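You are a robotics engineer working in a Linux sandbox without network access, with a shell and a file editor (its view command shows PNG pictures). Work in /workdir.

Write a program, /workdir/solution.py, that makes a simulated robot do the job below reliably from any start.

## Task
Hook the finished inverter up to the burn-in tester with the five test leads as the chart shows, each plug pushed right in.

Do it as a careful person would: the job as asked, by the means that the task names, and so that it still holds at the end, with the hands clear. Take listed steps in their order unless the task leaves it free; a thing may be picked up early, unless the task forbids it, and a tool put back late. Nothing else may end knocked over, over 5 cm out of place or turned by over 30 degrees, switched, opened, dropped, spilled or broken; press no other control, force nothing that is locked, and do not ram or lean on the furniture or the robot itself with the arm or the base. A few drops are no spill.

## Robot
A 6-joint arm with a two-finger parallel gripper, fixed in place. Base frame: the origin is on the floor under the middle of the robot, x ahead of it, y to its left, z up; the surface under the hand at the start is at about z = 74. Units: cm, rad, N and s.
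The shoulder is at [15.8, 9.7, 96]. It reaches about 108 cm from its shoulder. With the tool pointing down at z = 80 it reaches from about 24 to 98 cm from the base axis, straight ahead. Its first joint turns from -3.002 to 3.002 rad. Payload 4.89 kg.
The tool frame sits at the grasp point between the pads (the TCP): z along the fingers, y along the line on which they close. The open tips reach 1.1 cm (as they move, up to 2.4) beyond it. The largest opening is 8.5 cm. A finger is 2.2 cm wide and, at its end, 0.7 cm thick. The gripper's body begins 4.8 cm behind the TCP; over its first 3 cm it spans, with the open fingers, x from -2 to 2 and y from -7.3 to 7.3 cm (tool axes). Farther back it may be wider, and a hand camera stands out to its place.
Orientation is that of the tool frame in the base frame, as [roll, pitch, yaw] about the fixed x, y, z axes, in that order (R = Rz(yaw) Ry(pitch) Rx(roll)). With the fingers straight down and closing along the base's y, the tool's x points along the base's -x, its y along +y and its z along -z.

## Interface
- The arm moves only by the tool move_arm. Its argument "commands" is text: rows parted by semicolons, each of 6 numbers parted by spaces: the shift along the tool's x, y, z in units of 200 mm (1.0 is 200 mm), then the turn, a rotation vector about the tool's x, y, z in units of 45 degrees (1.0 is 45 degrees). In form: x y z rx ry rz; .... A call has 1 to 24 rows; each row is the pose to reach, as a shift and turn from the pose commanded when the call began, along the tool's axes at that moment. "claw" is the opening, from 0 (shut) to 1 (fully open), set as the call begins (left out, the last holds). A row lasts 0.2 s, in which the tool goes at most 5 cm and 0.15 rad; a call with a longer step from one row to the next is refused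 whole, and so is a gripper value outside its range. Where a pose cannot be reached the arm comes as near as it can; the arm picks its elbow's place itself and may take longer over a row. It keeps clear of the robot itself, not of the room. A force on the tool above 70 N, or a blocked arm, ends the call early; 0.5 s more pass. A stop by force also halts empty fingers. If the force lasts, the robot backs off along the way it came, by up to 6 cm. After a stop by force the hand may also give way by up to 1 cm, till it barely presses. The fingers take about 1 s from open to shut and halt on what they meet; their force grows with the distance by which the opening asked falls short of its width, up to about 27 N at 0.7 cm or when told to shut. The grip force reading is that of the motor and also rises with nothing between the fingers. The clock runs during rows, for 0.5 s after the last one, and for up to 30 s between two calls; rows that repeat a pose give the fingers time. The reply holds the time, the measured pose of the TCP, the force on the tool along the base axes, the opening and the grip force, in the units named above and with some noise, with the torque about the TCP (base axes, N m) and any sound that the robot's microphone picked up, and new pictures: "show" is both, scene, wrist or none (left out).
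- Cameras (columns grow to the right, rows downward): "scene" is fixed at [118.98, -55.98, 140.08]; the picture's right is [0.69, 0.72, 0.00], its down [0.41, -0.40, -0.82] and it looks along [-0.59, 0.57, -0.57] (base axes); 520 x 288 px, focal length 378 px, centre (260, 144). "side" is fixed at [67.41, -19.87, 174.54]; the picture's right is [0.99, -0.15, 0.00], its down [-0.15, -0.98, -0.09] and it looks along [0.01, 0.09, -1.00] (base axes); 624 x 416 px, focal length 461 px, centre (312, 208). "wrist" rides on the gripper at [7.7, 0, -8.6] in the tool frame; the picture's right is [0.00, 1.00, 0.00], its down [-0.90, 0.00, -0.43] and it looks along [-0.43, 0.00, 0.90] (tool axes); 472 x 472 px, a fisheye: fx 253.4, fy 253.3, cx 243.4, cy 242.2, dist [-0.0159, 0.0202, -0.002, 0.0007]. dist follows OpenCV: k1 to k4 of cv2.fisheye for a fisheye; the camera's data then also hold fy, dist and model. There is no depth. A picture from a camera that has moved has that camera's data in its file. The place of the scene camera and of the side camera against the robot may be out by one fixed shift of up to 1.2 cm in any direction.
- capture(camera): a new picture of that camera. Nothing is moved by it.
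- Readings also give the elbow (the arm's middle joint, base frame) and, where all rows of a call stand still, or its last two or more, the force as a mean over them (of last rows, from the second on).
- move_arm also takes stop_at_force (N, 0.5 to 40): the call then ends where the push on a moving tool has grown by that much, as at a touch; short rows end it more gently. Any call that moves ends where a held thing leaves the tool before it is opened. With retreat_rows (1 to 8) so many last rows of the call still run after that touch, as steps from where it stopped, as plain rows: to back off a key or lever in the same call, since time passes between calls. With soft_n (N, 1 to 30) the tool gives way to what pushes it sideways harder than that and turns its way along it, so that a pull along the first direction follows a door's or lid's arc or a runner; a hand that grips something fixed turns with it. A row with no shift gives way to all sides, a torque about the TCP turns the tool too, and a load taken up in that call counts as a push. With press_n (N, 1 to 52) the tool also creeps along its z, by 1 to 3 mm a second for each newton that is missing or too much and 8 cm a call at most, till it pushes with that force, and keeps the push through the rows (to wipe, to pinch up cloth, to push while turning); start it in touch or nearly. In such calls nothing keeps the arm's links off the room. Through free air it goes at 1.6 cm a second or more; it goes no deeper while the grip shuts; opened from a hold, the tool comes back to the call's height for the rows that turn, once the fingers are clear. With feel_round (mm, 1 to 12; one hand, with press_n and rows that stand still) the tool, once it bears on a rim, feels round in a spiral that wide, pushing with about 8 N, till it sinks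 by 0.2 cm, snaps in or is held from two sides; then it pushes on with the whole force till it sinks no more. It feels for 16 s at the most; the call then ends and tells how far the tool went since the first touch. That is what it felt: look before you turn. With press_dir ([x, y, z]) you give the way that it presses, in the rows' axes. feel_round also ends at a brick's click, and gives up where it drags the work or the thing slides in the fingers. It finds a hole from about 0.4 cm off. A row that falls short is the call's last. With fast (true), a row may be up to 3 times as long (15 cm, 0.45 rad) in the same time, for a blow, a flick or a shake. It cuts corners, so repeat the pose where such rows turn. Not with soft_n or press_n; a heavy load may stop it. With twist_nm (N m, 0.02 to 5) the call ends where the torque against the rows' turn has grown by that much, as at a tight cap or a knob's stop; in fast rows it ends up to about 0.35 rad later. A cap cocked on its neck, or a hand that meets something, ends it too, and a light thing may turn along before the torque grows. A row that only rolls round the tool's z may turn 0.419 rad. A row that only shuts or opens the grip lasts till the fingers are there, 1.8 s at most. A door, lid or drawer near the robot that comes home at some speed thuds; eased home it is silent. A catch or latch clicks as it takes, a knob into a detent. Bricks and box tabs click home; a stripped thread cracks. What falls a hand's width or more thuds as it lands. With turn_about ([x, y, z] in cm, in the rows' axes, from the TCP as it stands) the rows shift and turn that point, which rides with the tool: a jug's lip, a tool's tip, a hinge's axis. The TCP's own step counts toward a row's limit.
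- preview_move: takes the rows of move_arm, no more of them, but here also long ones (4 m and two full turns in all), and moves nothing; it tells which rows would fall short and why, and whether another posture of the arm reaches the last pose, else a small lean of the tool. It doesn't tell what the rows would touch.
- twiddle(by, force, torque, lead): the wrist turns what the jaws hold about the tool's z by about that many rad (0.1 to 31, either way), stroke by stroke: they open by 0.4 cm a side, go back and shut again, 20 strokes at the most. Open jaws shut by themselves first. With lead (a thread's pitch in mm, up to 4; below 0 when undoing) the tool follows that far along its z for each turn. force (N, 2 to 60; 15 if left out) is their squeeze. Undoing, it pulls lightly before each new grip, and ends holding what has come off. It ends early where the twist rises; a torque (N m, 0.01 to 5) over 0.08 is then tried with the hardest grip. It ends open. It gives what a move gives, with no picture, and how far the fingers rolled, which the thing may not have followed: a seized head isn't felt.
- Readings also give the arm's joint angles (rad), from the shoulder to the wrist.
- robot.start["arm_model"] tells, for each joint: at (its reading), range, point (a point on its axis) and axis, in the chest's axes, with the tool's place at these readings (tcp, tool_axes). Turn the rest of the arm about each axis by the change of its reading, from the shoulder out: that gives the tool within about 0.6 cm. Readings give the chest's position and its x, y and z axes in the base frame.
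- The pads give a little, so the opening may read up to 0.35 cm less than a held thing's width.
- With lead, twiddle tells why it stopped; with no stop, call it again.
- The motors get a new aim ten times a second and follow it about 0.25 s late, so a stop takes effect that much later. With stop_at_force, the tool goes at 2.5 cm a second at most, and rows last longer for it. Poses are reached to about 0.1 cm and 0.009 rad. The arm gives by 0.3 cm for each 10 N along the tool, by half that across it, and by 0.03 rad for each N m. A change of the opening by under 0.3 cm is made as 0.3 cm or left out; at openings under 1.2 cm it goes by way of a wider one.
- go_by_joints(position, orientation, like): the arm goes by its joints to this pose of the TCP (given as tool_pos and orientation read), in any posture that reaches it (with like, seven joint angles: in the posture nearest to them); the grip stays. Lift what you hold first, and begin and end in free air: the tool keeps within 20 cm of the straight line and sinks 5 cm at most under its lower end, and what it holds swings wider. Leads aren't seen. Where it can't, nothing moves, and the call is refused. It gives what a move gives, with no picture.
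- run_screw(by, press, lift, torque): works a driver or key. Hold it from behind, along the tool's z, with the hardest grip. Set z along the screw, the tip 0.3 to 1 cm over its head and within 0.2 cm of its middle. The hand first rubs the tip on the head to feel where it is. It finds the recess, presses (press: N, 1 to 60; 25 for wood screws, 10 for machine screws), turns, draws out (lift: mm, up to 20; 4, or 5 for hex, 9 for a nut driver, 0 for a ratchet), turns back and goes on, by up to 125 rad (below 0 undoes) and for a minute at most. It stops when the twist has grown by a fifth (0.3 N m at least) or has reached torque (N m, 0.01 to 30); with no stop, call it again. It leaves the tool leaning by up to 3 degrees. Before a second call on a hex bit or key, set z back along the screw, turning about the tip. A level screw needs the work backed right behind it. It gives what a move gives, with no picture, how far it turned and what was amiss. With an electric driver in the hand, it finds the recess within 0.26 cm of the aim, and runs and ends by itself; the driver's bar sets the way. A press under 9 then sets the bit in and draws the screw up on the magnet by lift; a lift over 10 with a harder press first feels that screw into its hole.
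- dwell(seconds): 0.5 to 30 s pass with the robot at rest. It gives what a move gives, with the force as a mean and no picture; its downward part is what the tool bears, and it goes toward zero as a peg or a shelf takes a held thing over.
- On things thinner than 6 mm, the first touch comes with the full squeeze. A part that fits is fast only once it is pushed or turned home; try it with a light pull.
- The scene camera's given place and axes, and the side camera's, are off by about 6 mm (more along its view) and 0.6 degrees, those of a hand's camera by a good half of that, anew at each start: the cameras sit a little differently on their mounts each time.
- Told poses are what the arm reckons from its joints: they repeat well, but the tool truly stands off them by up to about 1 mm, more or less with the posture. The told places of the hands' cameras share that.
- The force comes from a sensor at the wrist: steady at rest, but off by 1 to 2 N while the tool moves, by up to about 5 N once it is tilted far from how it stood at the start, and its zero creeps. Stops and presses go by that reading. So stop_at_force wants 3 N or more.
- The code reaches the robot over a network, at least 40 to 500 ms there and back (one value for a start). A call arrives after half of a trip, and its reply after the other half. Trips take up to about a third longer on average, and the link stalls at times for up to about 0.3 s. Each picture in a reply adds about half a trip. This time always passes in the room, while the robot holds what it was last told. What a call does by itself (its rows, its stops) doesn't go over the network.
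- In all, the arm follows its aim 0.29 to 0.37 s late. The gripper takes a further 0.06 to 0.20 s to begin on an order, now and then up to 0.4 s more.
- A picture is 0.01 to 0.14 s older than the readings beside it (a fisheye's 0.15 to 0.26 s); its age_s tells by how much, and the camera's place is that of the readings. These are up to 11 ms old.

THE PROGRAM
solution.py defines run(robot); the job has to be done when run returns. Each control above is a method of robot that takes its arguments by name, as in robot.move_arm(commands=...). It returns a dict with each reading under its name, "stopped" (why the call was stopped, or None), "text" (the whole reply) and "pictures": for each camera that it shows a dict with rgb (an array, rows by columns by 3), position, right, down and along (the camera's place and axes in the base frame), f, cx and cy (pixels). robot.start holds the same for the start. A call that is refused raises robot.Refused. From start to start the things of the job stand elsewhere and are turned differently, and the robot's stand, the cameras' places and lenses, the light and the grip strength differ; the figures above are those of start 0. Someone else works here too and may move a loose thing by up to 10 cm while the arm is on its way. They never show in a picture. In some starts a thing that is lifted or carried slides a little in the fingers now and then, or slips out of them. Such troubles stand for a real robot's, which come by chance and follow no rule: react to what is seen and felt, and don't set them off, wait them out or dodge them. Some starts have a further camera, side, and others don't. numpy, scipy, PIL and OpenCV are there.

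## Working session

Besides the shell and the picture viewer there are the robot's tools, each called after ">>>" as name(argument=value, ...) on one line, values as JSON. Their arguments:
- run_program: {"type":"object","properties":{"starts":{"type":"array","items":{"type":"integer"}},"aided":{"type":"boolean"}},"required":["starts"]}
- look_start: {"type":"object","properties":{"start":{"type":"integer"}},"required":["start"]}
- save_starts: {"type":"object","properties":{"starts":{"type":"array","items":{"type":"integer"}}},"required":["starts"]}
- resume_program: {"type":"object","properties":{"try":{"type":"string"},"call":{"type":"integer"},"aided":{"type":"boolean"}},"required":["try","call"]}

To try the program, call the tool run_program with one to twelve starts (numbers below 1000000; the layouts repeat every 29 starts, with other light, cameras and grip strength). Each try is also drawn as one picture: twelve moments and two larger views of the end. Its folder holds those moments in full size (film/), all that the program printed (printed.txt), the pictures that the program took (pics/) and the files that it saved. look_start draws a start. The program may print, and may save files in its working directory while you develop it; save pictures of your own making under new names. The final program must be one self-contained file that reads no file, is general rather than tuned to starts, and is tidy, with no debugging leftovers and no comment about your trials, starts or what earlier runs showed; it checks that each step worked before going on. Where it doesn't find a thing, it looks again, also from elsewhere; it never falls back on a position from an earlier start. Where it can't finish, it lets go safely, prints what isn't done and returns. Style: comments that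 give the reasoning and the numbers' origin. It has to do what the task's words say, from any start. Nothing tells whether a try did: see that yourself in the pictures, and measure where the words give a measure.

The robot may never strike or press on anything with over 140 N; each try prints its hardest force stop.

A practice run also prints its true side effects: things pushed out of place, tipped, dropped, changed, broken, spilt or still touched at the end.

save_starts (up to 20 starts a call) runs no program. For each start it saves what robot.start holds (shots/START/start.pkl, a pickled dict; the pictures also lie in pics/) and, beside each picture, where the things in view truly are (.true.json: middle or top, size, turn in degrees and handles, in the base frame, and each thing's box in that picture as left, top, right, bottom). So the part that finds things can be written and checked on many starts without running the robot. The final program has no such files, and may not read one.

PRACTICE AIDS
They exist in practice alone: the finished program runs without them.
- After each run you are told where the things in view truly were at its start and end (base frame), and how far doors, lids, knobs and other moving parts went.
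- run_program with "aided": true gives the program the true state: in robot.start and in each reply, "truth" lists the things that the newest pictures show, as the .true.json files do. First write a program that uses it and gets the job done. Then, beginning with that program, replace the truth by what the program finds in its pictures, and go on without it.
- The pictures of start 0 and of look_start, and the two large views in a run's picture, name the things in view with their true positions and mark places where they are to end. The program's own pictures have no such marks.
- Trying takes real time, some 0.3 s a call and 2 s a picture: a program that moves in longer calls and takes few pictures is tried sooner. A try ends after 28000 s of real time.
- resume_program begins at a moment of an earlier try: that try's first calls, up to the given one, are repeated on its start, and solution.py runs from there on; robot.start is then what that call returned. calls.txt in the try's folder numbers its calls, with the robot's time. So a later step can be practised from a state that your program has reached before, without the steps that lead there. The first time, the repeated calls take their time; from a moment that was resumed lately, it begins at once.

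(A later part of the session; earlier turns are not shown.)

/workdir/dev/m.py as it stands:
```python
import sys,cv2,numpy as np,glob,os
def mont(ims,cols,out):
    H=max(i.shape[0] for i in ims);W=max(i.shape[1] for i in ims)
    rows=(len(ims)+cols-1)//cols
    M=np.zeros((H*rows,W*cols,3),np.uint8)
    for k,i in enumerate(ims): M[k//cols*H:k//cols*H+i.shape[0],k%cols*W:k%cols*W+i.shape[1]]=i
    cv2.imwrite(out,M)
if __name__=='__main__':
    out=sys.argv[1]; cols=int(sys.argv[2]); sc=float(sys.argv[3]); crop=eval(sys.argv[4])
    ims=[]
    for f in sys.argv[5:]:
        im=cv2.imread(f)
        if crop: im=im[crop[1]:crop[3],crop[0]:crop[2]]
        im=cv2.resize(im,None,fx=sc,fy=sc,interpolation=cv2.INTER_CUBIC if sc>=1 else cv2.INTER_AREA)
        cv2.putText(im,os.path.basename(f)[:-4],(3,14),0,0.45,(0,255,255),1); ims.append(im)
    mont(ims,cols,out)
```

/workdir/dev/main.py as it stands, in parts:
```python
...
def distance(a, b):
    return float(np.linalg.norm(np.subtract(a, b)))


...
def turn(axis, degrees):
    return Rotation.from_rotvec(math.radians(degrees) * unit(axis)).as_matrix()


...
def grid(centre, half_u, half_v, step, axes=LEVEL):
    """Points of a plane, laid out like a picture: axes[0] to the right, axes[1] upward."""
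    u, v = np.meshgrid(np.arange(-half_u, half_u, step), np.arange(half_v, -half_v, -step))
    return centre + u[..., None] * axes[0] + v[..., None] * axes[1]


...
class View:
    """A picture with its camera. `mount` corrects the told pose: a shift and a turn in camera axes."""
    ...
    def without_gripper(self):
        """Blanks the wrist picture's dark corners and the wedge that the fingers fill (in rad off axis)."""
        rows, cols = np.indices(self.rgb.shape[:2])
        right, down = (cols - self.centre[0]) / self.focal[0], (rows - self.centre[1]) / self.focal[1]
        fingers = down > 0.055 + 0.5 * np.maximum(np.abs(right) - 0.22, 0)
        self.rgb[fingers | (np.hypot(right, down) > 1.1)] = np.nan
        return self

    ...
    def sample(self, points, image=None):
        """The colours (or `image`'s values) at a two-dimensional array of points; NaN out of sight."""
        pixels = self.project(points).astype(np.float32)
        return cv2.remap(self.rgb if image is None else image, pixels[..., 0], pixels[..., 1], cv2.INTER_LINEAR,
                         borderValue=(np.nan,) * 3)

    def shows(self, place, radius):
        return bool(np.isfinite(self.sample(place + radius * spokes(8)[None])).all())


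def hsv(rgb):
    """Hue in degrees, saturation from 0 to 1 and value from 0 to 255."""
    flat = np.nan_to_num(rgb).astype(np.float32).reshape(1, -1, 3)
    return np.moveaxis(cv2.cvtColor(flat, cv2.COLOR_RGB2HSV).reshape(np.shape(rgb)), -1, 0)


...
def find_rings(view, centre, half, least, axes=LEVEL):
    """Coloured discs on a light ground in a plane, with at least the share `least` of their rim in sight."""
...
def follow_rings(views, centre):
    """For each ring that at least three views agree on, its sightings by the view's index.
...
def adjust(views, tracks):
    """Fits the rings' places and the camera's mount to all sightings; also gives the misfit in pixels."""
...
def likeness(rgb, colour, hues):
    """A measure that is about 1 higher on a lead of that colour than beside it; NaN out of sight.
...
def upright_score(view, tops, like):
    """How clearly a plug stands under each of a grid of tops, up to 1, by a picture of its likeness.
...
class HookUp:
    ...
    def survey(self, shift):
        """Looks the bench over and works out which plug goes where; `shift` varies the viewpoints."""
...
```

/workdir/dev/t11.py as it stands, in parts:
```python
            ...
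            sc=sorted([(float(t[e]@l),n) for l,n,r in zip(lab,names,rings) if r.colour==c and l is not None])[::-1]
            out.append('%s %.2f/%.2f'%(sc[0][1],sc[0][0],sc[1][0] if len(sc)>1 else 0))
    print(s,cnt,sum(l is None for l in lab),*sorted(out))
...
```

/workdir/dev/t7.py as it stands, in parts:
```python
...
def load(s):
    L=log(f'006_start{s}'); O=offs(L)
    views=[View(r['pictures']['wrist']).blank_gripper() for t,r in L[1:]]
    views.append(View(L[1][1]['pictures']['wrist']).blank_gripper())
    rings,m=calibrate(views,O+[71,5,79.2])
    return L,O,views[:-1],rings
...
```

>>> run_program(starts=[100,101,102,103,104,105,106,107,108,109])

```text
start 100: the program ran to its end; ended at 342 s after 155 calls; force stops 0; side effects: none; picture: runs/007_start100/film.png
truly, at the start (base frame, cm): red test lead middle [74.0, -9.7, 75.1]; red plug middle [53.5, -9.8, 76.9], turned 0.0 degrees; red plug middle [94.5, -9.8, 76.9], turned 180.0 degrees; black test lead middle [74.0, -7.0, 75.0]; black plug middle [50.9, -7.1, 76.9], turned 0.0 degrees; black plug middle [97.1, -7.1, 76.9], turned 180.0 degrees; brown test lead middle [74.0, -4.3, 75.1]; brown plug middle [53.5, -4.4, 76.9], turned 0.0 degrees; brown plug middle [94.5, -4.4, 76.9], turned 180.0 degrees; blue test lead middle [74.0, -1.6, 75.0]; blue plug middle [50.9, -1.7, 76.9], turned 0.0 degrees; blue plug middle [97.1, -1.7, 76.9], turned 180.0 degrees; green test lead middle [74.0, 1.1, 75.1]; green plug middle [53.5, 1.0, 76.9], turned 0.0 degrees; green plug middle [94.5, 1.0, 76.9], turned 180.0 degrees; finished inverter middle [60.5, 11.6, 76.6], turned 0.0 degrees
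truly, at the end (base frame, cm): red test lead middle [65.9, 3.9, 77.5]; red plug middle [52.9, 8.6, 79.9], turned -71.0 degrees; red plug middle [79.5, 14.8, 79.9], turned -145.0 degrees; black test lead middle [69.1, 2.5, 77.9]; black plug middle [57.1, 8.6, 79.9], turned -75.0 degrees; black plug middle [84.8, 14.8, 79.9], turned -142.0 degrees; brown test lead middle [75.8, 1.2, 76.6]; brown plug middle [61.3, 8.6, 79.9], turned -68.0 degrees; brown plug middle [90.2, 8.6, 79.9], turned -111.0 degrees; blue test lead middle [74.1, -1.8, 76.4]; blue plug middle [65.5, 8.6, 79.9], turned -73.0 degrees; blue plug middle [84.8, 8.6, 79.9], turned -109.0 degrees; green test lead middle [73.5, -0.5, 76.6]; green plug middle [69.7, 8.6, 79.9], turned -70.0 degrees; green plug middle [79.5, 8.6, 79.9], turned -110.0 degrees; burn-in tester middle [87.5, 11.6, 76.6], turned 0.0 degrees
All five leads are plugged in.

start 101: the program ran to its end; ended at 275 s after 150 calls; force stops 0; side effects: none; picture: runs/007_start101/film.png
truly, at the start (base frame, cm): red test lead middle [69.0, -9.7, 75.1]; red plug middle [48.5, -9.8, 76.9], turned 0.0 degrees; red plug middle [89.5, -9.8, 76.9], turned 180.0 degrees; black test lead middle [69.0, -6.9, 75.0]; black plug middle [45.9, -7.1, 76.9], turned 0.0 degrees; black plug middle [92.1, -7.1, 76.9], turned 180.0 degrees; brown test lead middle [69.0, -4.3, 75.1]; brown plug middle [48.5, -4.4, 76.9], turned 0.0 degrees; brown plug middle [89.5, -4.4, 76.9], turned 180.0 degrees; blue test lead middle [69.0, -1.5, 75.0]; blue plug middle [45.9, -1.7, 76.9], turned 0.0 degrees; blue plug middle [92.1, -1.7, 76.9], turned -180.0 degrees; green test lead middle [69.0, 1.1, 75.1]; green plug middle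 [48.5, 1.0, 76.9], turned 0.0 degrees; green plug middle [89.5, 1.0, 76.9], turned 180.0 degrees
truly, at the end (base frame, cm): red test lead middle [46.4, -8.1, 74.3]; red plug middle [47.9, 8.6, 79.9], turned -148.0 degrees; red plug middle [49.1, -17.5, 60.2], turned -116.0 degrees; black test lead middle [63.9, 2.7, 78.0]; black plug middle [52.1, 8.6, 79.9], turned -83.0 degrees; black plug middle [79.8, 14.8, 79.9], turned -144.0 degrees; brown test lead middle [70.9, 0.9, 77.0]; brown plug middle [56.3, 8.6, 79.9], turned -68.0 degrees; brown plug middle [85.2, 8.6, 79.9], turned -109.0 degrees; blue test lead middle [68.9, -1.8, 76.5]; blue plug middle [60.5, 8.6, 79.9], turned -69.0 degrees; blue plug middle [79.8, 8.6, 79.9], turned -107.0 degrees; green test lead middle [65.2, -2.2, 75.8]; green plug middle [48.5, 1.0, 76.9], turned -34.0 degrees; green plug middle [74.5, 8.6, 79.9], turned -110.0 degrees; burn-in tester middle [82.5, 11.6, 76.6], turned 0.0 degrees
The green lead's plug for the inverter: it is not in its rack.
The green lead's plug for the inverter: it is not in its rack.
The green lead's plug for the inverter: it is not in its rack.
The red lead's plug for the tester: the arm was stopped on its way: stopped in row 2: the held thing left the tool; the commanded pose is now the measured one.
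The red lead's plug for the tester: it is not in its rack.
The red lead's plug for the tester: it is not in its rack.
The red lead's plug for the inverter: the fingers met something on their way down to it.
The red lead's plug for the inverter: the fingers met something on their way down to it.
Not done: red lead's plug for the tester, green lead's plug for the inverter.

start 102: the program ran to its end; ended at 308 s after 143 calls; force stops 0; side effects: none; picture: runs/007_start102/film.png
truly, at the start (base frame, cm): red test lead middle [79.0, -9.7, 75.1]; red plug middle [58.5, -9.8, 76.9], turned 0.0 degrees; red plug middle [99.5, -9.8, 76.9], turned 180.0 degrees; black test lead middle [79.0, -6.9, 75.0]; black plug middle [55.9, -7.1, 76.9], turned 0.0 degrees; black plug middle [102.1, -7.1, 76.9], turned 180.0 degrees; brown test lead middle [79.0, -4.3, 75.1]; brown plug middle [58.5, -4.4, 76.9], turned 0.0 degrees; brown plug middle [99.5, -4.4, 76.9], turned 180.0 degrees; blue test lead middle [79.0, -1.5, 75.0]; blue plug middle [55.9, -1.7, 76.9], turned 0.0 degrees; blue plug middle [102.1, -1.7, 76.9], turned -180.0 degrees; green test lead middle [79.0, 1.1, 75.1]; green plug middle [58.5, 1.0, 76.9], turned 0.0 degrees; green plug middle [99.5, 1.0, 76.9], turned 180.0 degrees
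truly, at the end (base frame, cm): red test lead middle [70.9, 3.9, 77.5]; red plug middle [57.9, 8.6, 79.9], turned -71.0 degrees; red plug middle [84.5, 14.8, 79.9], turned -144.0 degrees; black test lead middle [74.6, 2.5, 78.0]; black plug middle [62.1, 8.6, 79.9], turned -67.0 degrees; black plug middle [89.8, 14.8, 79.9], turned -143.0 degrees; brown test lead middle [79.9, 1.2, 76.7]; brown plug middle [66.3, 8.6, 79.9], turned -66.0 degrees; brown plug middle [95.2, 8.6, 79.9], turned -114.0 degrees; blue test lead middle [78.7, -1.8, 76.4]; blue plug middle [70.5, 8.6, 79.9], turned -72.0 degrees; blue plug middle [89.8, 8.6, 79.9], turned -110.0 degrees; green test lead middle [79.4, 0.3, 76.5]; green plug middle [74.7, 8.6, 79.9], turned -69.0 degrees; green plug middle [84.5, 8.6, 79.9], turned -110.0 degrees; burn-in tester middle [92.5, 11.6, 76.6], turned 0.0 degrees
All five leads are plugged in.

start 103: the program ran to its end; ended at 270 s after 144 calls; force stops 0; side effects: none; picture: runs/007_start103/film.png
truly, at the start (base frame, cm): red test lead middle [74.0, 0.3, 75.1]; red plug middle [53.5, 0.2, 76.9], turned 0.0 degrees; red plug middle [94.5, 0.2, 76.9], turned 180.0 degrees; black test lead middle [74.0, 3.1, 75.0]; black plug middle [50.9, 2.9, 76.9], turned 0.0 degrees; black plug middle [97.1, 2.9, 76.9], turned 180.0 degrees; brown test lead middle [74.0, 5.7, 75.1]; brown plug middle [53.5, 5.6, 76.9], turned 0.0 degrees; brown plug middle [94.5, 5.6, 76.9], turned 180.0 degrees; blue test lead middle [74.0, 8.5, 75.0]; blue plug middle [50.9, 8.3, 76.9], turned 0.0 degrees; blue plug middle [97.1, 8.3, 76.9], turned -180.0 degrees; green test lead middle [74.0, 11.1, 75.1]; green plug middle [53.5, 11.0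, 76.9], turned 0.0 degrees; green plug middle [94.5, 11.0, 76.9], turned 180.0 degrees; finished inverter middle [60.5, 21.6, 76.6], turned 0.0 degrees
truly, at the end (base frame, cm): red test lead middle [65.8, 13.9, 77.5]; red plug middle [52.9, 18.6, 79.9], turned -72.0 degrees; red plug middle [79.5, 24.8, 79.9], turned -145.0 degrees; black test lead middle [68.8, 12.7, 77.9]; black plug middle [57.1, 18.6, 79.9], turned -82.0 degrees; black plug middle [84.8, 24.8, 79.9], turned -143.0 degrees; brown test lead middle [75.9, 11.2, 76.6]; brown plug middle [61.3, 18.6, 79.9], turned -67.0 degrees; brown plug middle [90.2, 18.6, 79.9], turned -111.0 degrees; blue test lead middle [74.0, 8.2, 76.4]; blue plug middle [65.5, 18.6, 79.9], turned -73.0 degrees; blue plug middle [84.8, 18.6, 79.9], turned -110.0 degrees; green test lead middle [73.5, 9.5, 76.6]; green plug middle [69.7, 18.6, 79.9], turned -70.0 degrees; green plug middle [79.5, 18.6, 79.9], turned -109.0 degrees; burn-in tester middle [87.5, 21.6, 76.6], turned 0.0 degrees
All five leads are plugged in.

start 104: the program ran to its end; ended at 314 s after 148 calls; force stops 0; side effects: none; picture: runs/007_start104/film.png
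truly, at the start (base frame, cm): red test lead middle [79.0, -14.7, 75.1]; red plug middle [58.5, -14.8, 76.9], turned 0.0 degrees; red plug middle [99.5, -14.8, 76.9], turned 180.0 degrees; black test lead middle [79.0, -11.9, 75.0]; black plug middle [55.9, -12.1, 76.9], turned 0.0 degrees; black plug middle [102.1, -12.1, 76.9], turned 180.0 degrees; brown test lead middle [79.0, -9.3, 75.1]; brown plug middle [58.5, -9.4, 76.9], turned 0.0 degrees; brown plug middle [99.5, -9.4, 76.9], turned 180.0 degrees; blue test lead middle [79.0, -6.5, 75.0]; blue plug middle [55.9, -6.7, 76.9], turned 0.0 degrees; blue plug middle [102.1, -6.7, 76.9], turned -180.0 degrees; green test lead middle [79.0, -3.9, 75.1]; green plug middle [58.5, -4.0, 76.9], turned 0.0 degrees; green plug middle [99.5, -4.0, 76.9], turned 180.0 degrees; finished inverter middle [65.5, 6.6, 76.6], turned 0.0 degrees
truly, at the end (base frame, cm): red test lead middle [70.8, -1.2, 77.6]; red plug middle [57.9, 3.6, 79.9], turned -72.0 degrees; red plug middle [84.5, 9.8, 79.9], turned -145.0 degrees; black test lead middle [74.2, -2.5, 78.0]; black plug middle [62.1, 3.6, 79.9], turned -78.0 degrees; black plug middle [89.8, 9.8, 79.9], turned -142.0 degrees; brown test lead middle [80.6, -4.1, 76.7]; brown plug middle [66.3, 3.6, 79.9], turned -66.0 degrees; brown plug middle [95.2, 3.6, 79.9], turned -113.0 degrees; blue test lead middle [79.0, -6.9, 76.4]; blue plug middle [70.5, 3.6, 79.9], turned -74.0 degrees; blue plug middle [89.8, 3.6, 79.9], turned -109.0 degrees; green test lead middle [80.2, -3.8, 76.6]; green plug middle [74.7, 3.6, 79.9], turned -69.0 degrees; green plug middle [84.5, 3.6, 79.9], turned -111.0 degrees; burn-in tester middle [92.5, 6.6, 76.6], turned 0.0 degrees
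All five leads are plugged in.

start 105: the program ran to its end; ended at 303 s after 148 calls; force stops 0; side effects: none; picture: runs/007_start105/film.png
truly, at the start (base frame, cm): red test lead middle [74.0, -4.7, 75.1]; red plug middle [53.5, -4.8, 76.9], turned 0.0 degrees; red plug middle [94.5, -4.8, 76.9], turned 180.0 degrees; black test lead middle [74.0, -2.0, 75.0]; black plug middle [50.9, -2.1, 76.9], turned 0.0 degrees; black plug middle [97.1, -2.1, 76.9], turned 180.0 degrees; brown test lead middle [74.0, 0.7, 75.1]; brown plug middle [53.5, 0.6, 76.9], turned 0.0 degrees; brown plug middle [94.5, 0.6, 76.9], turned 180.0 degrees; blue test lead middle [74.0, 3.4, 75.0]; blue plug middle [50.9, 3.3, 76.9], turned 0.0 degrees; blue plug middle [97.1, 3.3, 76.9], turned 180.0 degrees; green test lead middle [74.0, 6.1, 75.1]; green plug middle [53.5, 6.0, 76.9], turned 0.0 degrees; green plug middle [94.5, 6.0, 76.9], turned 180.0 degrees; finished inverter middle [60.5, 16.6, 76.6], turned 0.0 degrees
truly, at the end (base frame, cm): red test lead middle [65.9, 8.9, 77.4]; red plug middle [52.9, 13.6, 79.9], turned -71.0 degrees; red plug middle [79.5, 19.8, 79.9], turned -145.0 degrees; black test lead middle [72.2, 7.5, 77.7]; black plug middle [57.1, 13.6, 79.9], turned -60.0 degrees; black plug middle [84.8, 19.8, 79.9], turned -146.0 degrees; brown test lead middle [75.2, 6.1, 76.7]; brown plug middle [61.3, 13.6, 79.9], turned -67.0 degrees; brown plug middle [90.2, 13.6, 79.9], turned -114.0 degrees; blue test lead middle [71.5, 3.7, 76.9]; blue plug middle [65.5, 13.6, 79.9], turned -73.0 degrees; blue plug middle [84.8, 13.6, 79.9], turned -114.0 degrees; green test lead middle [74.8, 5.6, 76.5]; green plug middle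 [69.7, 13.6, 79.9], turned -70.0 degrees; green plug middle [79.5, 13.6, 79.9], turned -111.0 degrees; burn-in tester middle [87.5, 16.6, 76.6], turned 0.0 degrees
The red lead's plug for the inverter: it is not in its rack.
All five leads are plugged in.

start 106: the program ran to its end; ended at 281 s after 143 calls; force stops 0; side effects: none; picture: runs/007_start106/film.png
truly, at the start (base frame, cm): red test lead middle [74.0, -9.7, 75.1]; red plug middle [53.5, -9.8, 76.9], turned 0.0 degrees; red plug middle [94.5, -9.8, 76.9], turned 180.0 degrees; black test lead middle [74.0, -7.0, 75.0]; black plug middle [50.9, -7.1, 76.9], turned 0.0 degrees; black plug middle [97.1, -7.1, 76.9], turned 180.0 degrees; brown test lead middle [74.0, -4.3, 75.1]; brown plug middle [53.5, -4.4, 76.9], turned 0.0 degrees; brown plug middle [94.5, -4.4, 76.9], turned 180.0 degrees; blue test lead middle [74.0, -1.6, 75.0]; blue plug middle [50.9, -1.7, 76.9], turned 0.0 degrees; blue plug middle [97.1, -1.7, 76.9], turned 180.0 degrees; green test lead middle [74.0, 1.1, 75.1]; green plug middle [53.5, 1.0, 76.9], turned 0.0 degrees; green plug middle [94.5, 1.0, 76.9], turned 180.0 degrees; finished inverter middle [60.5, 11.6, 76.6], turned 0.0 degrees
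truly, at the end (base frame, cm): red test lead middle [65.8, 3.8, 77.6]; red plug middle [52.9, 8.6, 79.9], turned -73.0 degrees; red plug middle [79.5, 14.8, 79.9], turned -145.0 degrees; black test lead middle [69.1, 2.5, 78.0]; black plug middle [57.1, 8.6, 79.9], turned -76.0 degrees; black plug middle [84.8, 14.8, 79.9], turned -142.0 degrees; brown test lead middle [75.7, 0.9, 76.8]; brown plug middle [61.3, 8.6, 80.0], turned -66.0 degrees; brown plug middle [90.2, 8.6, 79.9], turned -114.0 degrees; blue test lead middle [73.9, -1.8, 76.4]; blue plug middle [65.5, 8.6, 79.9], turned -70.0 degrees; blue plug middle [84.8, 8.6, 79.9], turned -111.0 degrees; green test lead middle [74.7, 1.1, 76.5]; green plug middle [69.7, 8.6, 79.9], turned -71.0 degrees; green plug middle [79.5, 8.6, 79.9], turned -111.0 degrees; burn-in tester middle [87.5, 11.6, 76.6], turned 0.0 degrees
All five leads are plugged in.

start 107: the program ran to its end; ended at 304 s after 151 calls; force stops 0; side effects: none; picture: runs/007_start107/film.png
truly, at the start (base frame, cm): red test lead middle [69.0, -9.7, 75.1]; red plug middle [48.5, -9.8, 76.9], turned 0.0 degrees; red plug middle [89.5, -9.8, 76.9], turned 180.0 degrees; black test lead middle [69.0, -6.9, 75.0]; black plug middle [45.9, -7.1, 76.9], turned 0.0 degrees; black plug middle [92.1, -7.1, 76.9], turned 180.0 degrees; brown test lead middle [69.0, -4.3, 75.1]; brown plug middle [48.5, -4.4, 76.9], turned 0.0 degrees; brown plug middle [89.5, -4.4, 76.9], turned 180.0 degrees; blue test lead middle [69.0, -1.5, 75.0]; blue plug middle [45.9, -1.7, 76.9], turned 0.0 degrees; blue plug middle [92.1, -1.7, 76.9], turned -180.0 degrees; green test lead middle [69.0, 1.1, 75.1]; green plug middle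 [48.5, 1.0, 76.9], turned 0.0 degrees; green plug middle [89.5, 1.0, 76.9], turned 180.0 degrees; hook-up chart middle [69.0, 29.1, 87.3], turned 0.0 degrees
truly, at the end (base frame, cm): red test lead middle [60.8, 3.8, 77.6]; red plug middle [47.9, 8.6, 79.9], turned -73.0 degrees; red plug middle [74.5, 14.8, 79.9], turned -145.0 degrees; black test lead middle [64.1, 2.5, 78.0]; black plug middle [52.1, 8.6, 79.9], turned -81.0 degrees; black plug middle [79.8, 14.8, 79.9], turned -143.0 degrees; brown test lead middle [70.9, 0.9, 77.0]; brown plug middle [56.3, 8.6, 79.9], turned -67.0 degrees; brown plug middle [85.2, 8.6, 79.9], turned -108.0 degrees; blue test lead middle [69.3, -1.9, 76.5]; blue plug middle [60.5, 8.6, 79.9], turned -69.0 degrees; blue plug middle [79.8, 8.6, 79.9], turned -107.0 degrees; green test lead middle [65.0, -2.4, 75.8]; green plug middle [48.5, 1.0, 76.9], turned -36.0 degrees; green plug middle [74.5, 8.6, 79.9], turned -109.0 degrees; burn-in tester middle [82.5, 11.6, 76.6], turned 0.0 degrees
The green lead's plug for the inverter: it is not in its rack.
The green lead's plug for the inverter: it is not in its rack.
The green lead's plug for the inverter: it is not in its rack.
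Not done: green lead's plug for the inverter.

start 108: the program ran to its end; ended at 298 s after 153 calls; force stops 0; side effects: none; picture: runs/007_start108/film.png
truly, at the start (base frame, cm): red test lead middle [79.0, -9.7, 75.1]; red plug middle [58.5, -9.8, 76.9], turned 0.0 degrees; red plug middle [99.5, -9.8, 76.9], turned 180.0 degrees; black test lead middle [79.0, -6.9, 75.0]; black plug middle [55.9, -7.1, 76.9], turned 0.0 degrees; black plug middle [102.1, -7.1, 76.9], turned 180.0 degrees; brown test lead middle [79.0, -4.3, 75.1]; brown plug middle [58.5, -4.4, 76.9], turned 0.0 degrees; brown plug middle [99.5, -4.4, 76.9], turned 180.0 degrees; blue test lead middle [79.0, -1.5, 75.0]; blue plug middle [55.9, -1.7, 76.9], turned 0.0 degrees; blue plug middle [102.1, -1.7, 76.9], turned -180.0 degrees; green test lead middle [79.0, 1.1, 75.1]; green plug middle [58.5, 1.0, 76.9], turned 0.0 degrees; green plug middle [99.5, 1.0, 76.9], turned 180.0 degrees
truly, at the end (base frame, cm): red test lead middle [70.8, 3.8, 77.7]; red plug middle [57.9, 8.6, 79.9], turned -73.0 degrees; red plug middle [84.5, 14.8, 79.9], turned -145.0 degrees; black test lead middle [73.9, 2.8, 77.8]; black plug middle [62.1, 8.6, 79.9], turned -78.0 degrees; black plug middle [89.8, 14.8, 79.9], turned -146.0 degrees; brown test lead middle [79.0, -4.3, 75.1]; brown plug middle [58.5, -4.4, 76.9], turned 0.0 degrees; brown plug middle [99.5, -4.4, 76.9], turned 180.0 degrees; blue test lead middle [80.4, -1.8, 76.4]; blue plug middle [70.5, 8.6, 79.9], turned -72.0 degrees; blue plug middle [89.8, 8.6, 79.9], turned -110.0 degrees; green test lead middle [78.6, -0.5, 76.6]; green plug middle [74.7, 8.6, 79.9], turned -70.0 degrees; green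 plug middle [84.5, 8.6, 79.9], turned -111.0 degrees; burn-in tester middle [92.5, 11.6, 76.6], turned 0.0 degrees
Survey: the pictures of the sockets do not agree.
Not done: brown lead.

start 109: the program ran to its end; ended at 278 s after 144 calls; force stops 0; side effects: none; picture: runs/007_start109/film.png
truly, at the start (base frame, cm): red test lead middle [74.0, 0.3, 75.1]; red plug middle [53.5, 0.2, 76.9], turned 0.0 degrees; red plug middle [94.5, 0.2, 76.9], turned 180.0 degrees; black test lead middle [74.0, 3.1, 75.0]; black plug middle [50.9, 2.9, 76.9], turned 0.0 degrees; black plug middle [97.1, 2.9, 76.9], turned 180.0 degrees; brown test lead middle [74.0, 5.7, 75.1]; brown plug middle [53.5, 5.6, 76.9], turned 0.0 degrees; brown plug middle [94.5, 5.6, 76.9], turned 180.0 degrees; blue test lead middle [74.0, 8.5, 75.0]; blue plug middle [50.9, 8.3, 76.9], turned 0.0 degrees; blue plug middle [97.1, 8.3, 76.9], turned -180.0 degrees; green test lead middle [74.0, 11.1, 75.1]; green plug middle [53.5, 11.0, 76.9], turned 0.0 degrees; green plug middle [94.5, 11.0, 76.9], turned 180.0 degrees
truly, at the end (base frame, cm): red test lead middle [65.9, 13.9, 77.4]; red plug middle [52.9, 18.6, 79.9], turned -68.0 degrees; red plug middle [79.5, 24.8, 79.9], turned -145.0 degrees; black test lead middle [72.3, 12.6, 77.6]; black plug middle [57.1, 18.6, 79.9], turned -61.0 degrees; black plug middle [84.8, 24.8, 79.9], turned -147.0 degrees; brown test lead middle [75.6, 11.2, 76.6]; brown plug middle [61.3, 18.6, 79.9], turned -68.0 degrees; brown plug middle [90.2, 18.6, 79.9], turned -114.0 degrees; blue test lead middle [71.6, 8.6, 76.9]; blue plug middle [65.5, 18.6, 79.9], turned -75.0 degrees; blue plug middle [84.8, 18.6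, 79.9], turned -113.0 degrees; green test lead middle [74.2, 9.8, 76.4]; green plug middle [69.7, 18.6, 79.9], turned -71.0 degrees; green plug middle [79.5, 18.6, 79.9], turned -110.0 degrees; burn-in tester middle [87.5, 21.6, 76.6], turned 0.0 degrees
All five leads are plugged in.
```

```bash
cd /workdir/dev; cat > lg.py <<'E'
import pickle,numpy as np,cv2,sys
from m import mont
from scipy.spatial.transform import Rotation
np.set_printoptions(precision=2,suppress=True,linewidth=220)
def log(run): return pickle.load(open(f'/workdir/runs/{run}/log.pkl','rb'))
def G(r): return np.array(r['tool_pos'])+Rotation.from_euler('xyz',r['orientation']).as_matrix()[:,2]
def bgr(r,cam='wrist'): return r['pictures'][cam]['rgb'][:,:,::-1].copy()
def show(L,a=0,b=None,pref=''):
    for i,(t,k,r) in list(enumerate(L))[a:b]:
        if 'tool_pos' in r and t.startswith(pref):
            print(i,t[:44],{x:y for x,y in k.items() if x not in('commands','press_dir')},'t%.0f'%r['time'],G(r),'F',r['ft_force'],'gap',r['finger_gap'],r['gripper_force'],r.get('heard',''),r.get('the tool went since the first touch',''),(r['stopped'] or '')[:50])
if __name__=='__main__':
    show(log(sys.argv[1]),int(sys.argv[2]),int(sys.argv[3]))
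E
python3 - <<'E'
from lg import *
L=log('007_start101'); show(L,pref='red T')
ims=[bgr(r)[:380] for t,k,r in L if (t.startswith('green I') or t.startswith('red')) and 'wrist' in r.get('pictures',{})]
print(len(ims)); mont([ims[0]]+ims[3:10],4,'/workdir/view/a.png')
E
```

```text
113 red T rise_to<draw_from_rack<connect {} t213 [52.07  8.59 87.42] F [-1.3, 0.7, 0.2] gap 3.01 0.1   
114 red T look<draw_from_rack<connect {'show': 'wrist', 'claw': 0.35} t216 [91.48 -9.77 87.43] F [-2.7, 2.1, 0.6] gap 3.01 0.1   
115 red T draw_from_rack<connect {} t218 [89.46 -9.73 82.32] F [-2.4, 0.4, 0.4] gap 3.01 0.1   
116 red T draw_from_rack<connect {'stop_at_force': 6} t220 [89.47 -9.75 78.09] F [-2.4, 1.1, 0.4] gap 3.01 0.1   
117 red T draw_from_rack<connect {'claw': 0} t222 [89.47 -9.74 78.11] F [-2.2, 1.5, 0.3] gap 1.25 44.2   
118 red T draw_from_rack<connect {} t223 [89.5  -9.72 81.65] F [-2.3, 1.3, 0.5] gap 1.25 11.0   
119 red T draw_from_rack<connect {} t224 [86.46 -9.78 87.43] F [-2.3, 1.1, 0.3] gap 0.0 33.2   stopped in row 2: the held thing left the tool; th
120 red T connect<_run_code {'claw': 0.35} t226 [86.47 -9.77 87.42] F [-2.4, 1.1, 0.1] gap 3.01 0.0   
121 red T rise_to<draw_from_rack<connect {} t227 [86.47 -9.77 87.43] F [-2.4, 1.1, 0.2] gap 3.01 0.1   
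122 red T look<draw_from_rack<connect {'show': 'wrist', 'claw': 0.35} t228 [91.48 -9.75 87.47] F [-2.3, 1.5, 0.3] gap 3.01 0.0   
123 red T connect<_run_code {'claw': 0.35} t230 [91.47 -9.76 87.47] F [-2.4, 1.1, 0.3] gap 3.01 0.2   
124 red T rise_to<draw_from_rack<connect {} t231 [91.47 -9.76 87.47] F [-2.3, 1.4, 0.3] gap 3.01 0.1   
125 red T look<draw_from_rack<connect {'show': 'wrist', 'claw': 0.35} t232 [91.47 -9.76 87.47] F [-2.3, 1.3, 0.4] gap 3.01 0.1   
126 red T connect<_run_code {'claw': 0.35} t233 [91.47 -9.76 87.47] F [-2.4, 1.3, 0.3] gap 3.01 0.1   
10
```

View /workdir/view/a.png

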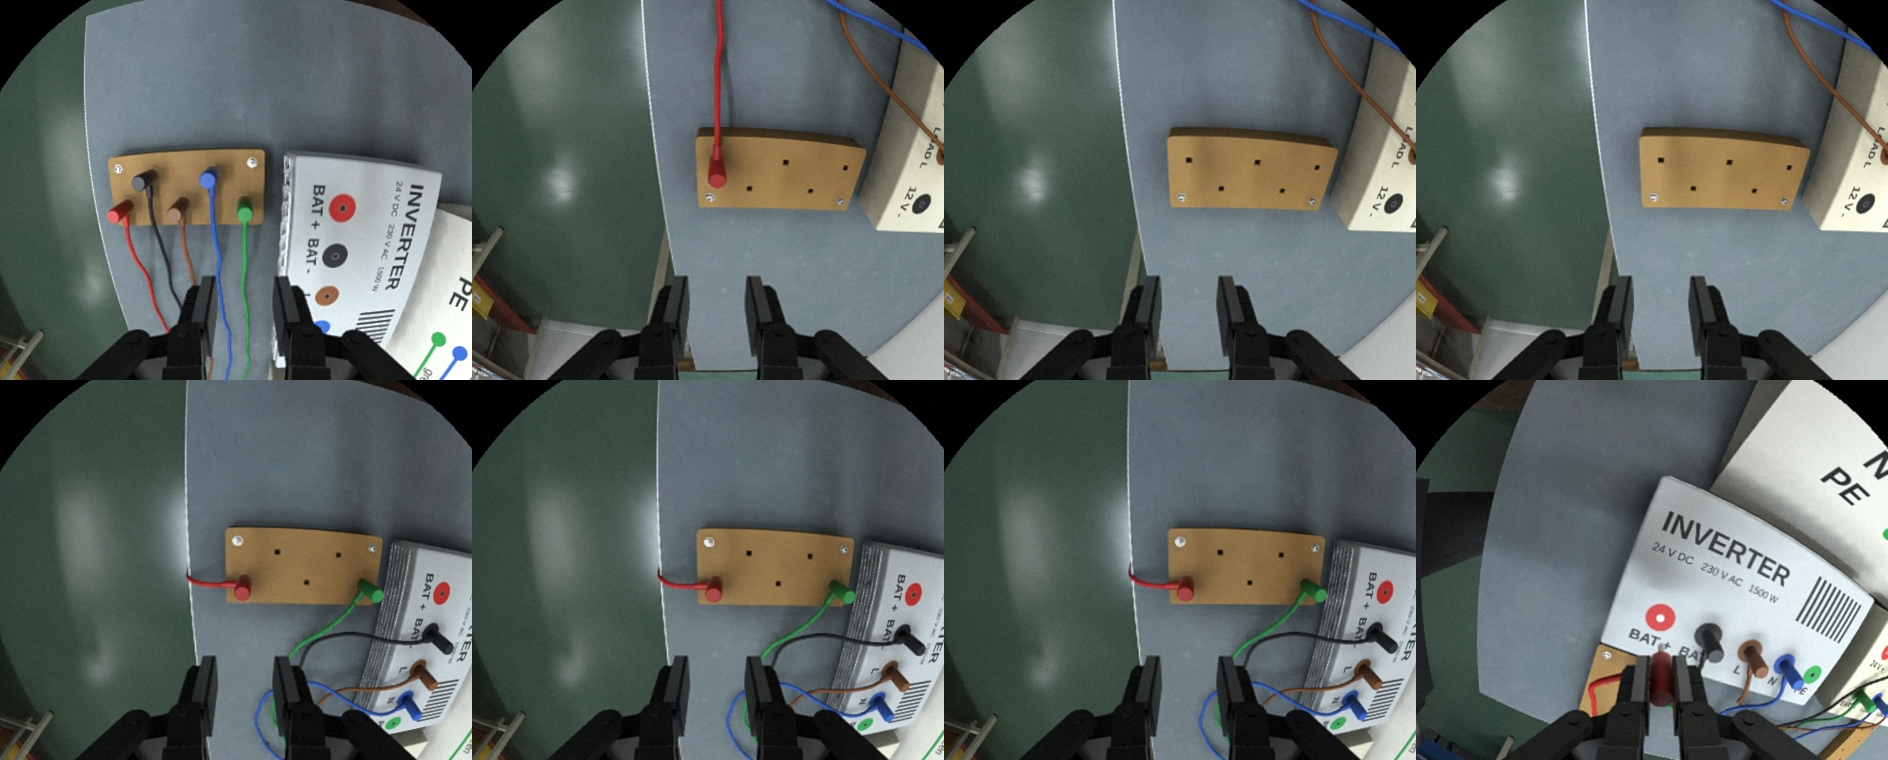

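View /workdir/runs/007_start101/film.png

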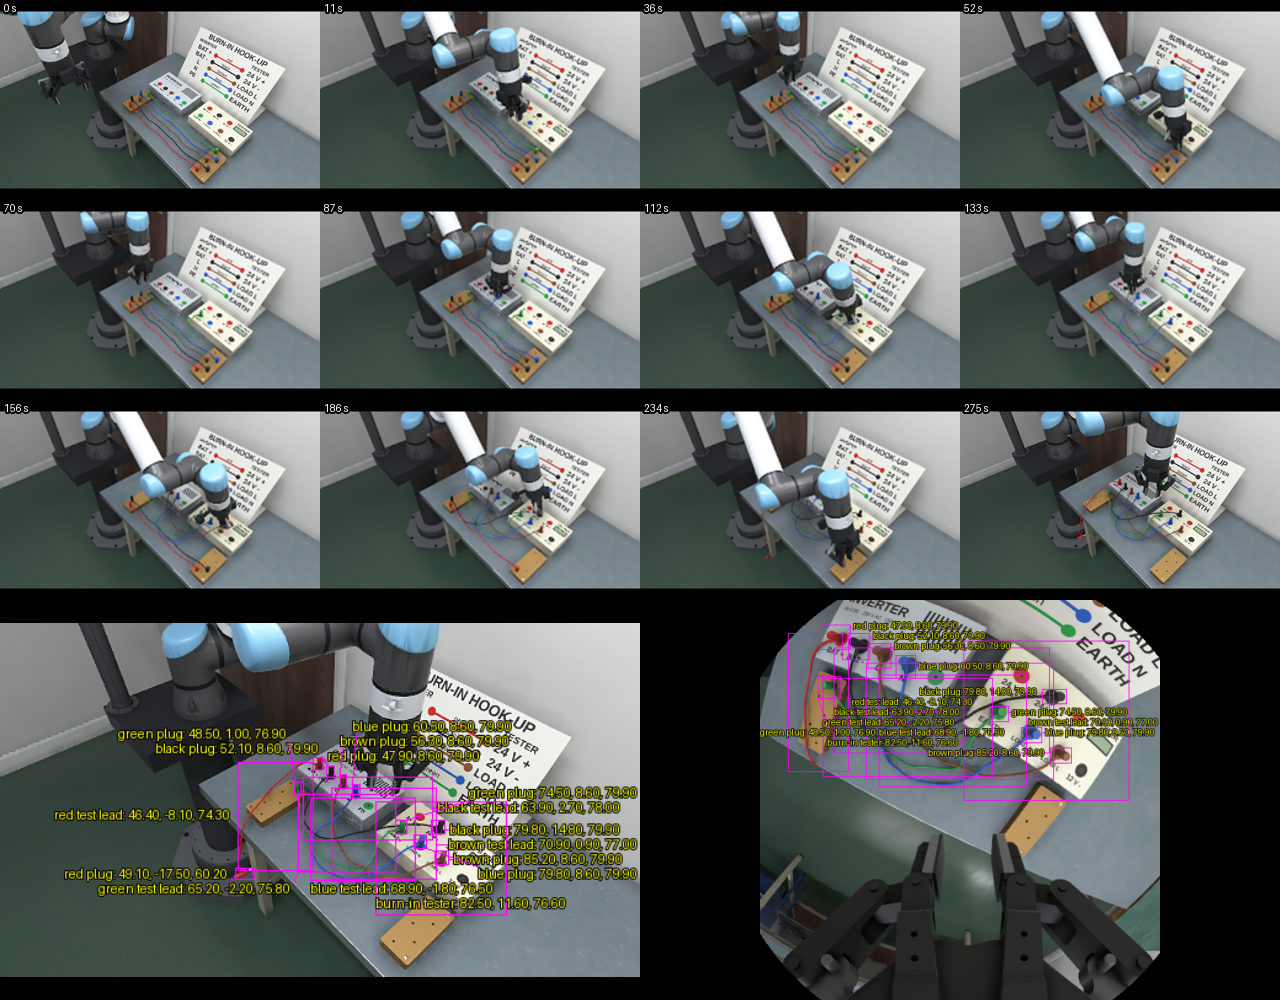

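```bash
cd /workdir/dev; python3 - <<'E'
from lg import *
for s in range(100,110):
    L=log(f'007_start{s}'); out=[]
    for i,(t,k,r) in enumerate(L):
        if k.get('claw')==0 and 'draw_from' in t:
            seq=[]
            for t2,k2,r2 in L[i:]:
                if k2.get('claw',0)>0 or 'press_n' in k2: break
                seq.append('%d'%r2['gripper_force'])
            out.append(','.join(seq))
    print(s,' '.join(out))
print()
for s in range(100,110):
    L=log(f'007_start{s}'); out=[]
    for i,(t,k,r) in enumerate(L):
        if k.get('stop_at_force')==4 and 'push_in' in t:
            r2=L[i+1][2]
            out.append('%s%.2f>%.2f%s'%('s' if r['stopped'] else '-',G(r)[2],G(r2)[2],'' if 'snap' in str(r2.get('heard')) else '!'+('S' if 'snap' in str(L[i+2][2].get('heard')) else '')))
        if 'press_on_top' in t and 'press_n' in k: out.append('TOP%.2f%s'%(G(r)[2],r.get('heard')))
    print(s,' '.join(out))
E
```

```text
100 24,24,24,25,24,24 24,25,25,24,24,24 24,24,24,25,25,24 25,24,24,24,25,24 24,24,25,24,25,24 24,24,25,25,24,25 24,24,24,24,25,24 24,24,24,24,24,25 25,25,24,24,25,24 24,24,24,24,25,24
101 44,43,44,43,44,43 43,44,44,43,44,43 43,43,43,44,43,44 43,43,44,44,43,44 43,43,43,43,44,43 43,43,43,44,44,43 43,43,43,43,43,43 44,11,33 44,44,43,43,44,44
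102 38,37,37,37,37,37 37,38,37,37,37,37 37,38,37,38,37,37 38,37,37,37,37,38 37,38,37,38,37,37 38,37,37,37,37,37 38,37,37,38,37,37 37,38,37,37,37,37 37,37,36,37,37,37 37,37,38,37,37,38
103 44,44,44,44,44,44 44,44,44,45,44,44 44,45,44,44,44,44 44,44,44,44,45,45 44,45,44,44,44,45 44,45,44,44,44,44 44,44,45,44,44,45 45,45,44,45,45,44 44,44,44,45,44,44 44,44,44,44,45,44
104 28,29,28,29,28,29 29,29,28,28,28,29 29,28,28,29,29,28 28,29,29,28,28,28 29,27,28,28,29,28 28,28,29,29,28,28 28,29,28,28,28,29 28,28,28,29,28,29 28,28,29,28,29,28 28,28,29,28,29,29
105 24,25,24,24,25,25 25,24,25,25,24,24 24,24,24,24,24,24 24,24,24,25,24,24 24,24,24,24,24,24 24,24,25,24,25,24 24,24,24,24,24,25 25,25,24,24,24,24 24,25,24,25,25,24 25,24,24,25,24,24
106 30,30,31,30,30,30 30,30,31,31,30,30 30,30,31,30,31,30 30,30,30,31,30,31 31,31,31,30,30,31 30,30,31,30,30,30 30,30,30,30,30,30 30,30,30,31,31,30 30,30,30,31,30,30 30,30,30,30,30,30
107 29,29,29,29,29,29 29,29,29,29,29,29 29,29,30,30,29,29 29,29,29,29,29,29 30,30,29,30,29,30 29,29,29,30,30,29 29,30,29,29,29,29 29,29,29,29,30,29 29,29,29,29,30,29
108 26,26,26,27,26,26 27,26,26,26,26,26 26,26,26,26,26,27 27,26,27,26,26,26 26,26,26,26,26,26 26,26,26,27,26,25 26,27,27,26,26,26 26,26,26,26,26,27
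109 38,38,38,38,38,38 38,39,39,39,38,38 39,38,38,38,39,38 38,39,39,39,38,38 38,39,38,39,38,38 38,38,39,39,38,38 38,39,38,38,38,38 39,38,38,39,39,39 38,39,38,38,39,38 38,39,38,39,38,39

100 s82.96>81.42 s82.61>81.38 s83.10>81.33 s82.88>81.46 s82.94>81.37 s82.71>81.48 s82.81>81.35 s82.66>81.46 s82.57>81.32 s82.68>81.40
101 s82.58>81.18 s82.33>81.16 s82.24>81.11 -82.19>81.13 s82.63>81.20 s82.60>81.07 s82.44>81.20 s82.38>81.35
102 s82.78>81.16 s82.41>81.23 s82.72>81.14 s82.51>81.21 s82.94>81.03 s82.51>81.06 s82.93>81.11 s82.43>81.07 s82.80>81.10 s82.62>81.12
103 s82.50>81.32 s82.61>81.18 s82.53>81.29 s82.94>81.26 s82.41>81.16 s82.57>81.82!S s83.04>81.21 s82.65>81.24 s82.99>81.26 s82.87>81.37
104 s82.49>81.23 s82.46>81.22 s82.46>81.23 s82.51>81.23 -82.37>81.05 s82.61>81.17 s82.74>81.13 s82.56>81.62! TOP83.74snap s82.77>81.13 s82.50>81.30
105 s82.41>81.42!S s82.65>81.28 s82.47>81.20 s82.30>81.10 s82.48>81.20 s82.61>81.16 s82.41>81.61!S s82.31>80.73 s82.32>81.08 s82.85>81.14
106 s83.00>81.01 s82.42>81.18 s82.35>81.12 s82.45>81.17 s82.84>81.19 s82.38>81.14 s82.22>81.09 s82.73>81.11 s82.69>81.15 s82.43>81.24
107 s82.44>81.23 s82.36>81.14 s82.59>81.16 -82.48>81.34 s82.36>81.15 s82.99>81.19 s82.28>81.10 s82.51>81.13 s82.38>81.15
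108 s82.88>81.29 s82.73>81.14 s82.67>81.27 -82.47>81.14 s82.93>81.16 s82.47>80.98 s82.42>81.18 s82.53>81.25
109 s82.44>81.24 s82.77>81.25 s82.42>81.05 s82.37>81.18 s82.24>81.05 s82.41>81.54!S s82.95>81.15 s82.85>80.99 s82.85>81.14 s82.73>81.19
```

```bash
cd /workdir/dev; cat > rep.py <<'E'
# replay the survey of a logged run offline
from main import *
from lg import log,bgr,mont
import main
def replay(run,first=0):
    L=log(run)
    pics=[r for t,k,r in L if 'survey' in t and 'wrist' in r.get('pictures',{}) and k][first:]
    class R:
        start=L[0][2]
        def capture(self,camera): return L[0][2]
    j=HookUp(R()); seq=iter(pics); j.seen=[]
    def look(*a,**k):
        j.seen.append(View(next(seq)['pictures']['wrist'],j.mount).without_gripper()); return j.seen[-1]
    j.look=look; j.arm.rise_to=lambda *a,**k: None
    return j,L
E
python3 - <<'E'
from rep import *
np.set_printoptions(precision=2,suppress=True,linewidth=220)
j,L=replay('007_start108')
for a in range(4):
    try: j.survey(np.zeros(3))
    except Setback as e: print(e)
    V=j.seen[-8:]; views=[V[0]]+V[2:]
    tr=follow_rings(views,j.centre); print([''.join(map(str,t)) for t in tr],adjust(views,tr)[2],list(j.leads))
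    if a==0:
        mont([np.nan_to_num(v.rgb)[:330,:,::-1].astype(np.uint8) for v in V],4,'/workdir/view/a.png')
        for x in (58.5,99.5):
            print([float(np.nanmax(upright_score(v,grid(np.array([x,-4.4,j.panel_z+.2]),.4,.4,.2),likeness(v.rgb,'brown',j.hues))).round(2)) for v in views if v.shows(np.array([x,-4.4,79.4]),1.5)],j.hues['brown'],[hsv(v.sample(np.array([[[x,-4.4,79.4],[x,-4.4,78]]])))[0].round() for v in views if v.shows(np.array([x,-4.4,79.4]),1.5)])
        print([(b.colours) for b in j.boxes])
E
```

```text
['0236', '0236', '012456', '0236', '01456', '01456', '01456', '01456', '0236', '012456', '01236', '012456'] 0.38182551314048957 ['black', 'red', 'blue', 'green']
[0.7200000286102295, 0.6600000262260437, 0.6800000071525574, 0.6399999856948853] 20.283587 [array([[19., 21.]], dtype=float32), array([[16., 19.]], dtype=float32), array([[17., 18.]], dtype=float32), array([[20., 21.]], dtype=float32)]
[0.6499999761581421, 0.699999988079071, 0.7599999904632568, 0.7599999904632568, 0.75, 0.699999988079071] 20.283587 [array([[20., 19.]], dtype=float32), array([[19., 19.]], dtype=float32), array([[17., 21.]], dtype=float32), array([[19., 21.]], dtype=float32), array([[19., 21.]], dtype=float32), array([[21., 20.]], dtype=float32)]
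[['brown', 'red', 'black', 'blue', 'green'], ['red', 'red', 'black', 'black', 'brown', 'green', 'blue']]
the chart could not be read
['012', '01236', '012456', '01256', '012', '012456', '01236', '012456', '01236', '012356', '01256', '012'] 0.3870324396902589 ['black', 'red', 'blue', 'green']
['0236', '01456', '01456', '01456', '01456', '0236', '0236', '01456', '0236', '0126', '012456', '01456'] 0.4149779999656403 ['black', 'red', 'blue', 'green']
['02456', '0236', '01456', '0456', '0236', '01456', '0236', '0236', '01456', '01236', '012456', '012456'] 0.35963002245125614 ['black', 'red', 'blue', 'green']
```

View /workdir/view/a.png

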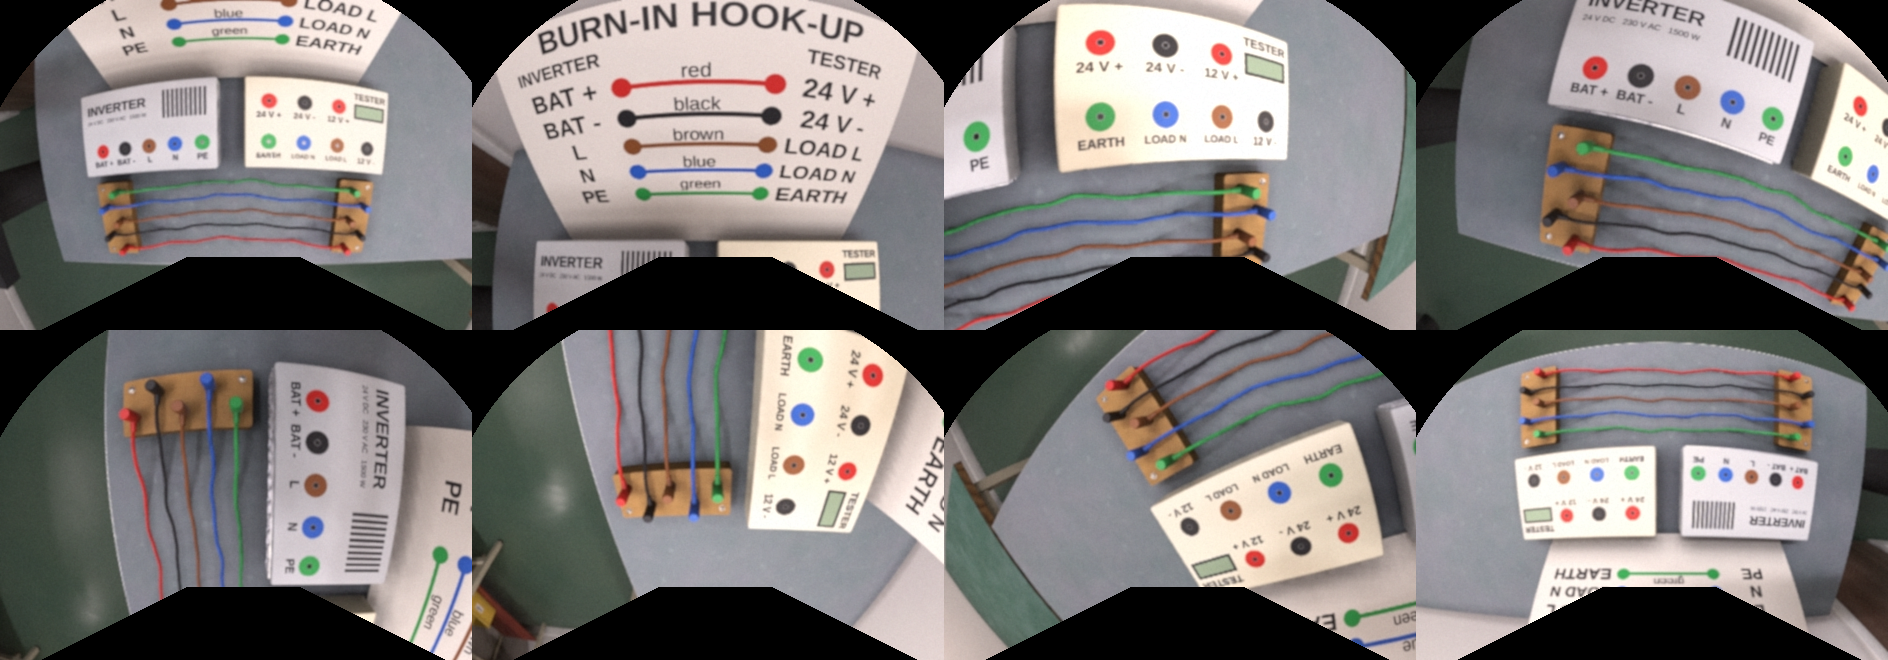

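```bash
cd /workdir/dev; python3 - <<'E'
from rep import *
np.set_printoptions(precision=2,suppress=True,linewidth=220)
orig=main.named_socket
def spy(name,labels):
    sc=sorted(max((a @ b for a in name for b in label), default=0.0) for label in labels.values())[::-1]
    print('%.2f/%.2f'%tuple(sc[:2]),end=' '); return orig(name,labels)
main.named_socket=spy
for s in (108,100,103):
    j,L=replay(f'007_start{s}'); j.survey(np.zeros(3)); print()
    v=j.seen[2]; v.mount=j.mount
    for lean in (45,55,60,65,70):
        ax=turn([1,0,0],lean).T
        D=find_rings(v,j.centre+[0,19,8],22,0.6,ax)
        print(lean,[round(distance(a.place,b.place),1) for a,b in itertools.combinations(sorted(D,key=lambda r:r.place[2]),2) if a.colour==b.colour and abs(a.place[2]-b.place[2])<1],end=' ')
    print()
E
```

```text
0.94/0.45 0.98/0.79 0.96/0.40 0.96/0.75 0.92/0.01 0.77/0.28 0.97/0.14 0.95/-0.02 0.94/0.15 0.88/-0.01 
45 [14.6, 15.1, 4.1, 15.6, 16.2] 55 [14.9, 15.1, 3.9, 15.2, 4.1, 15.4, 15.6] 60 [15.3, 15.3, 4.0, 4.1, 15.3, 15.3, 15.3] 65 [15.8, 4.1, 15.6, 4.1, 15.4, 15.2, 15.0, 2.6] 70 [16.4, 15.9, 4.2, 15.5, 15.1, 14.7] 
0.91/0.45 0.97/0.74 0.93/-0.01 0.80/0.27 0.95/0.39 0.96/0.73 0.96/0.12 0.94/-0.08 0.93/0.01 0.90/0.01 
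45 [14.6, 15.0, 15.6, 16.1] 55 [14.8, 15.0, 3.9, 15.2, 4.1, 15.4, 15.6] 60 [15.3, 15.3, 4.0, 15.3, 4.1, 15.3, 10.0, 25.3, 15.3, 2.7] 65 [15.7, 15.6, 4.0, 15.4, 4.1, 15.2, 15.0, 2.6] 70 [16.4, 15.9, 15.4, 4.1, 15.0, 14.6, 2.5, 19.1, 16.7] 
0.93/0.11 0.95/0.07 0.96/0.45 0.98/0.80 0.96/-0.01 0.98/-0.07 0.96/-0.04 0.89/0.25 0.96/0.40 0.98/0.79 
45 [14.6, 15.1, 4.1, 15.6, 16.2] 55 [14.9, 15.0, 3.9, 15.2, 4.1, 15.4, 15.6] 60 [15.3, 15.3, 3.9, 15.3, 4.1, 15.3, 15.3] 65 [15.8, 15.6, 4.0, 15.4, 4.1, 15.2, 15.0, 2.6] 70 [16.4, 15.9, 4.1, 15.5, 15.1, 14.7, 2.5] 
```

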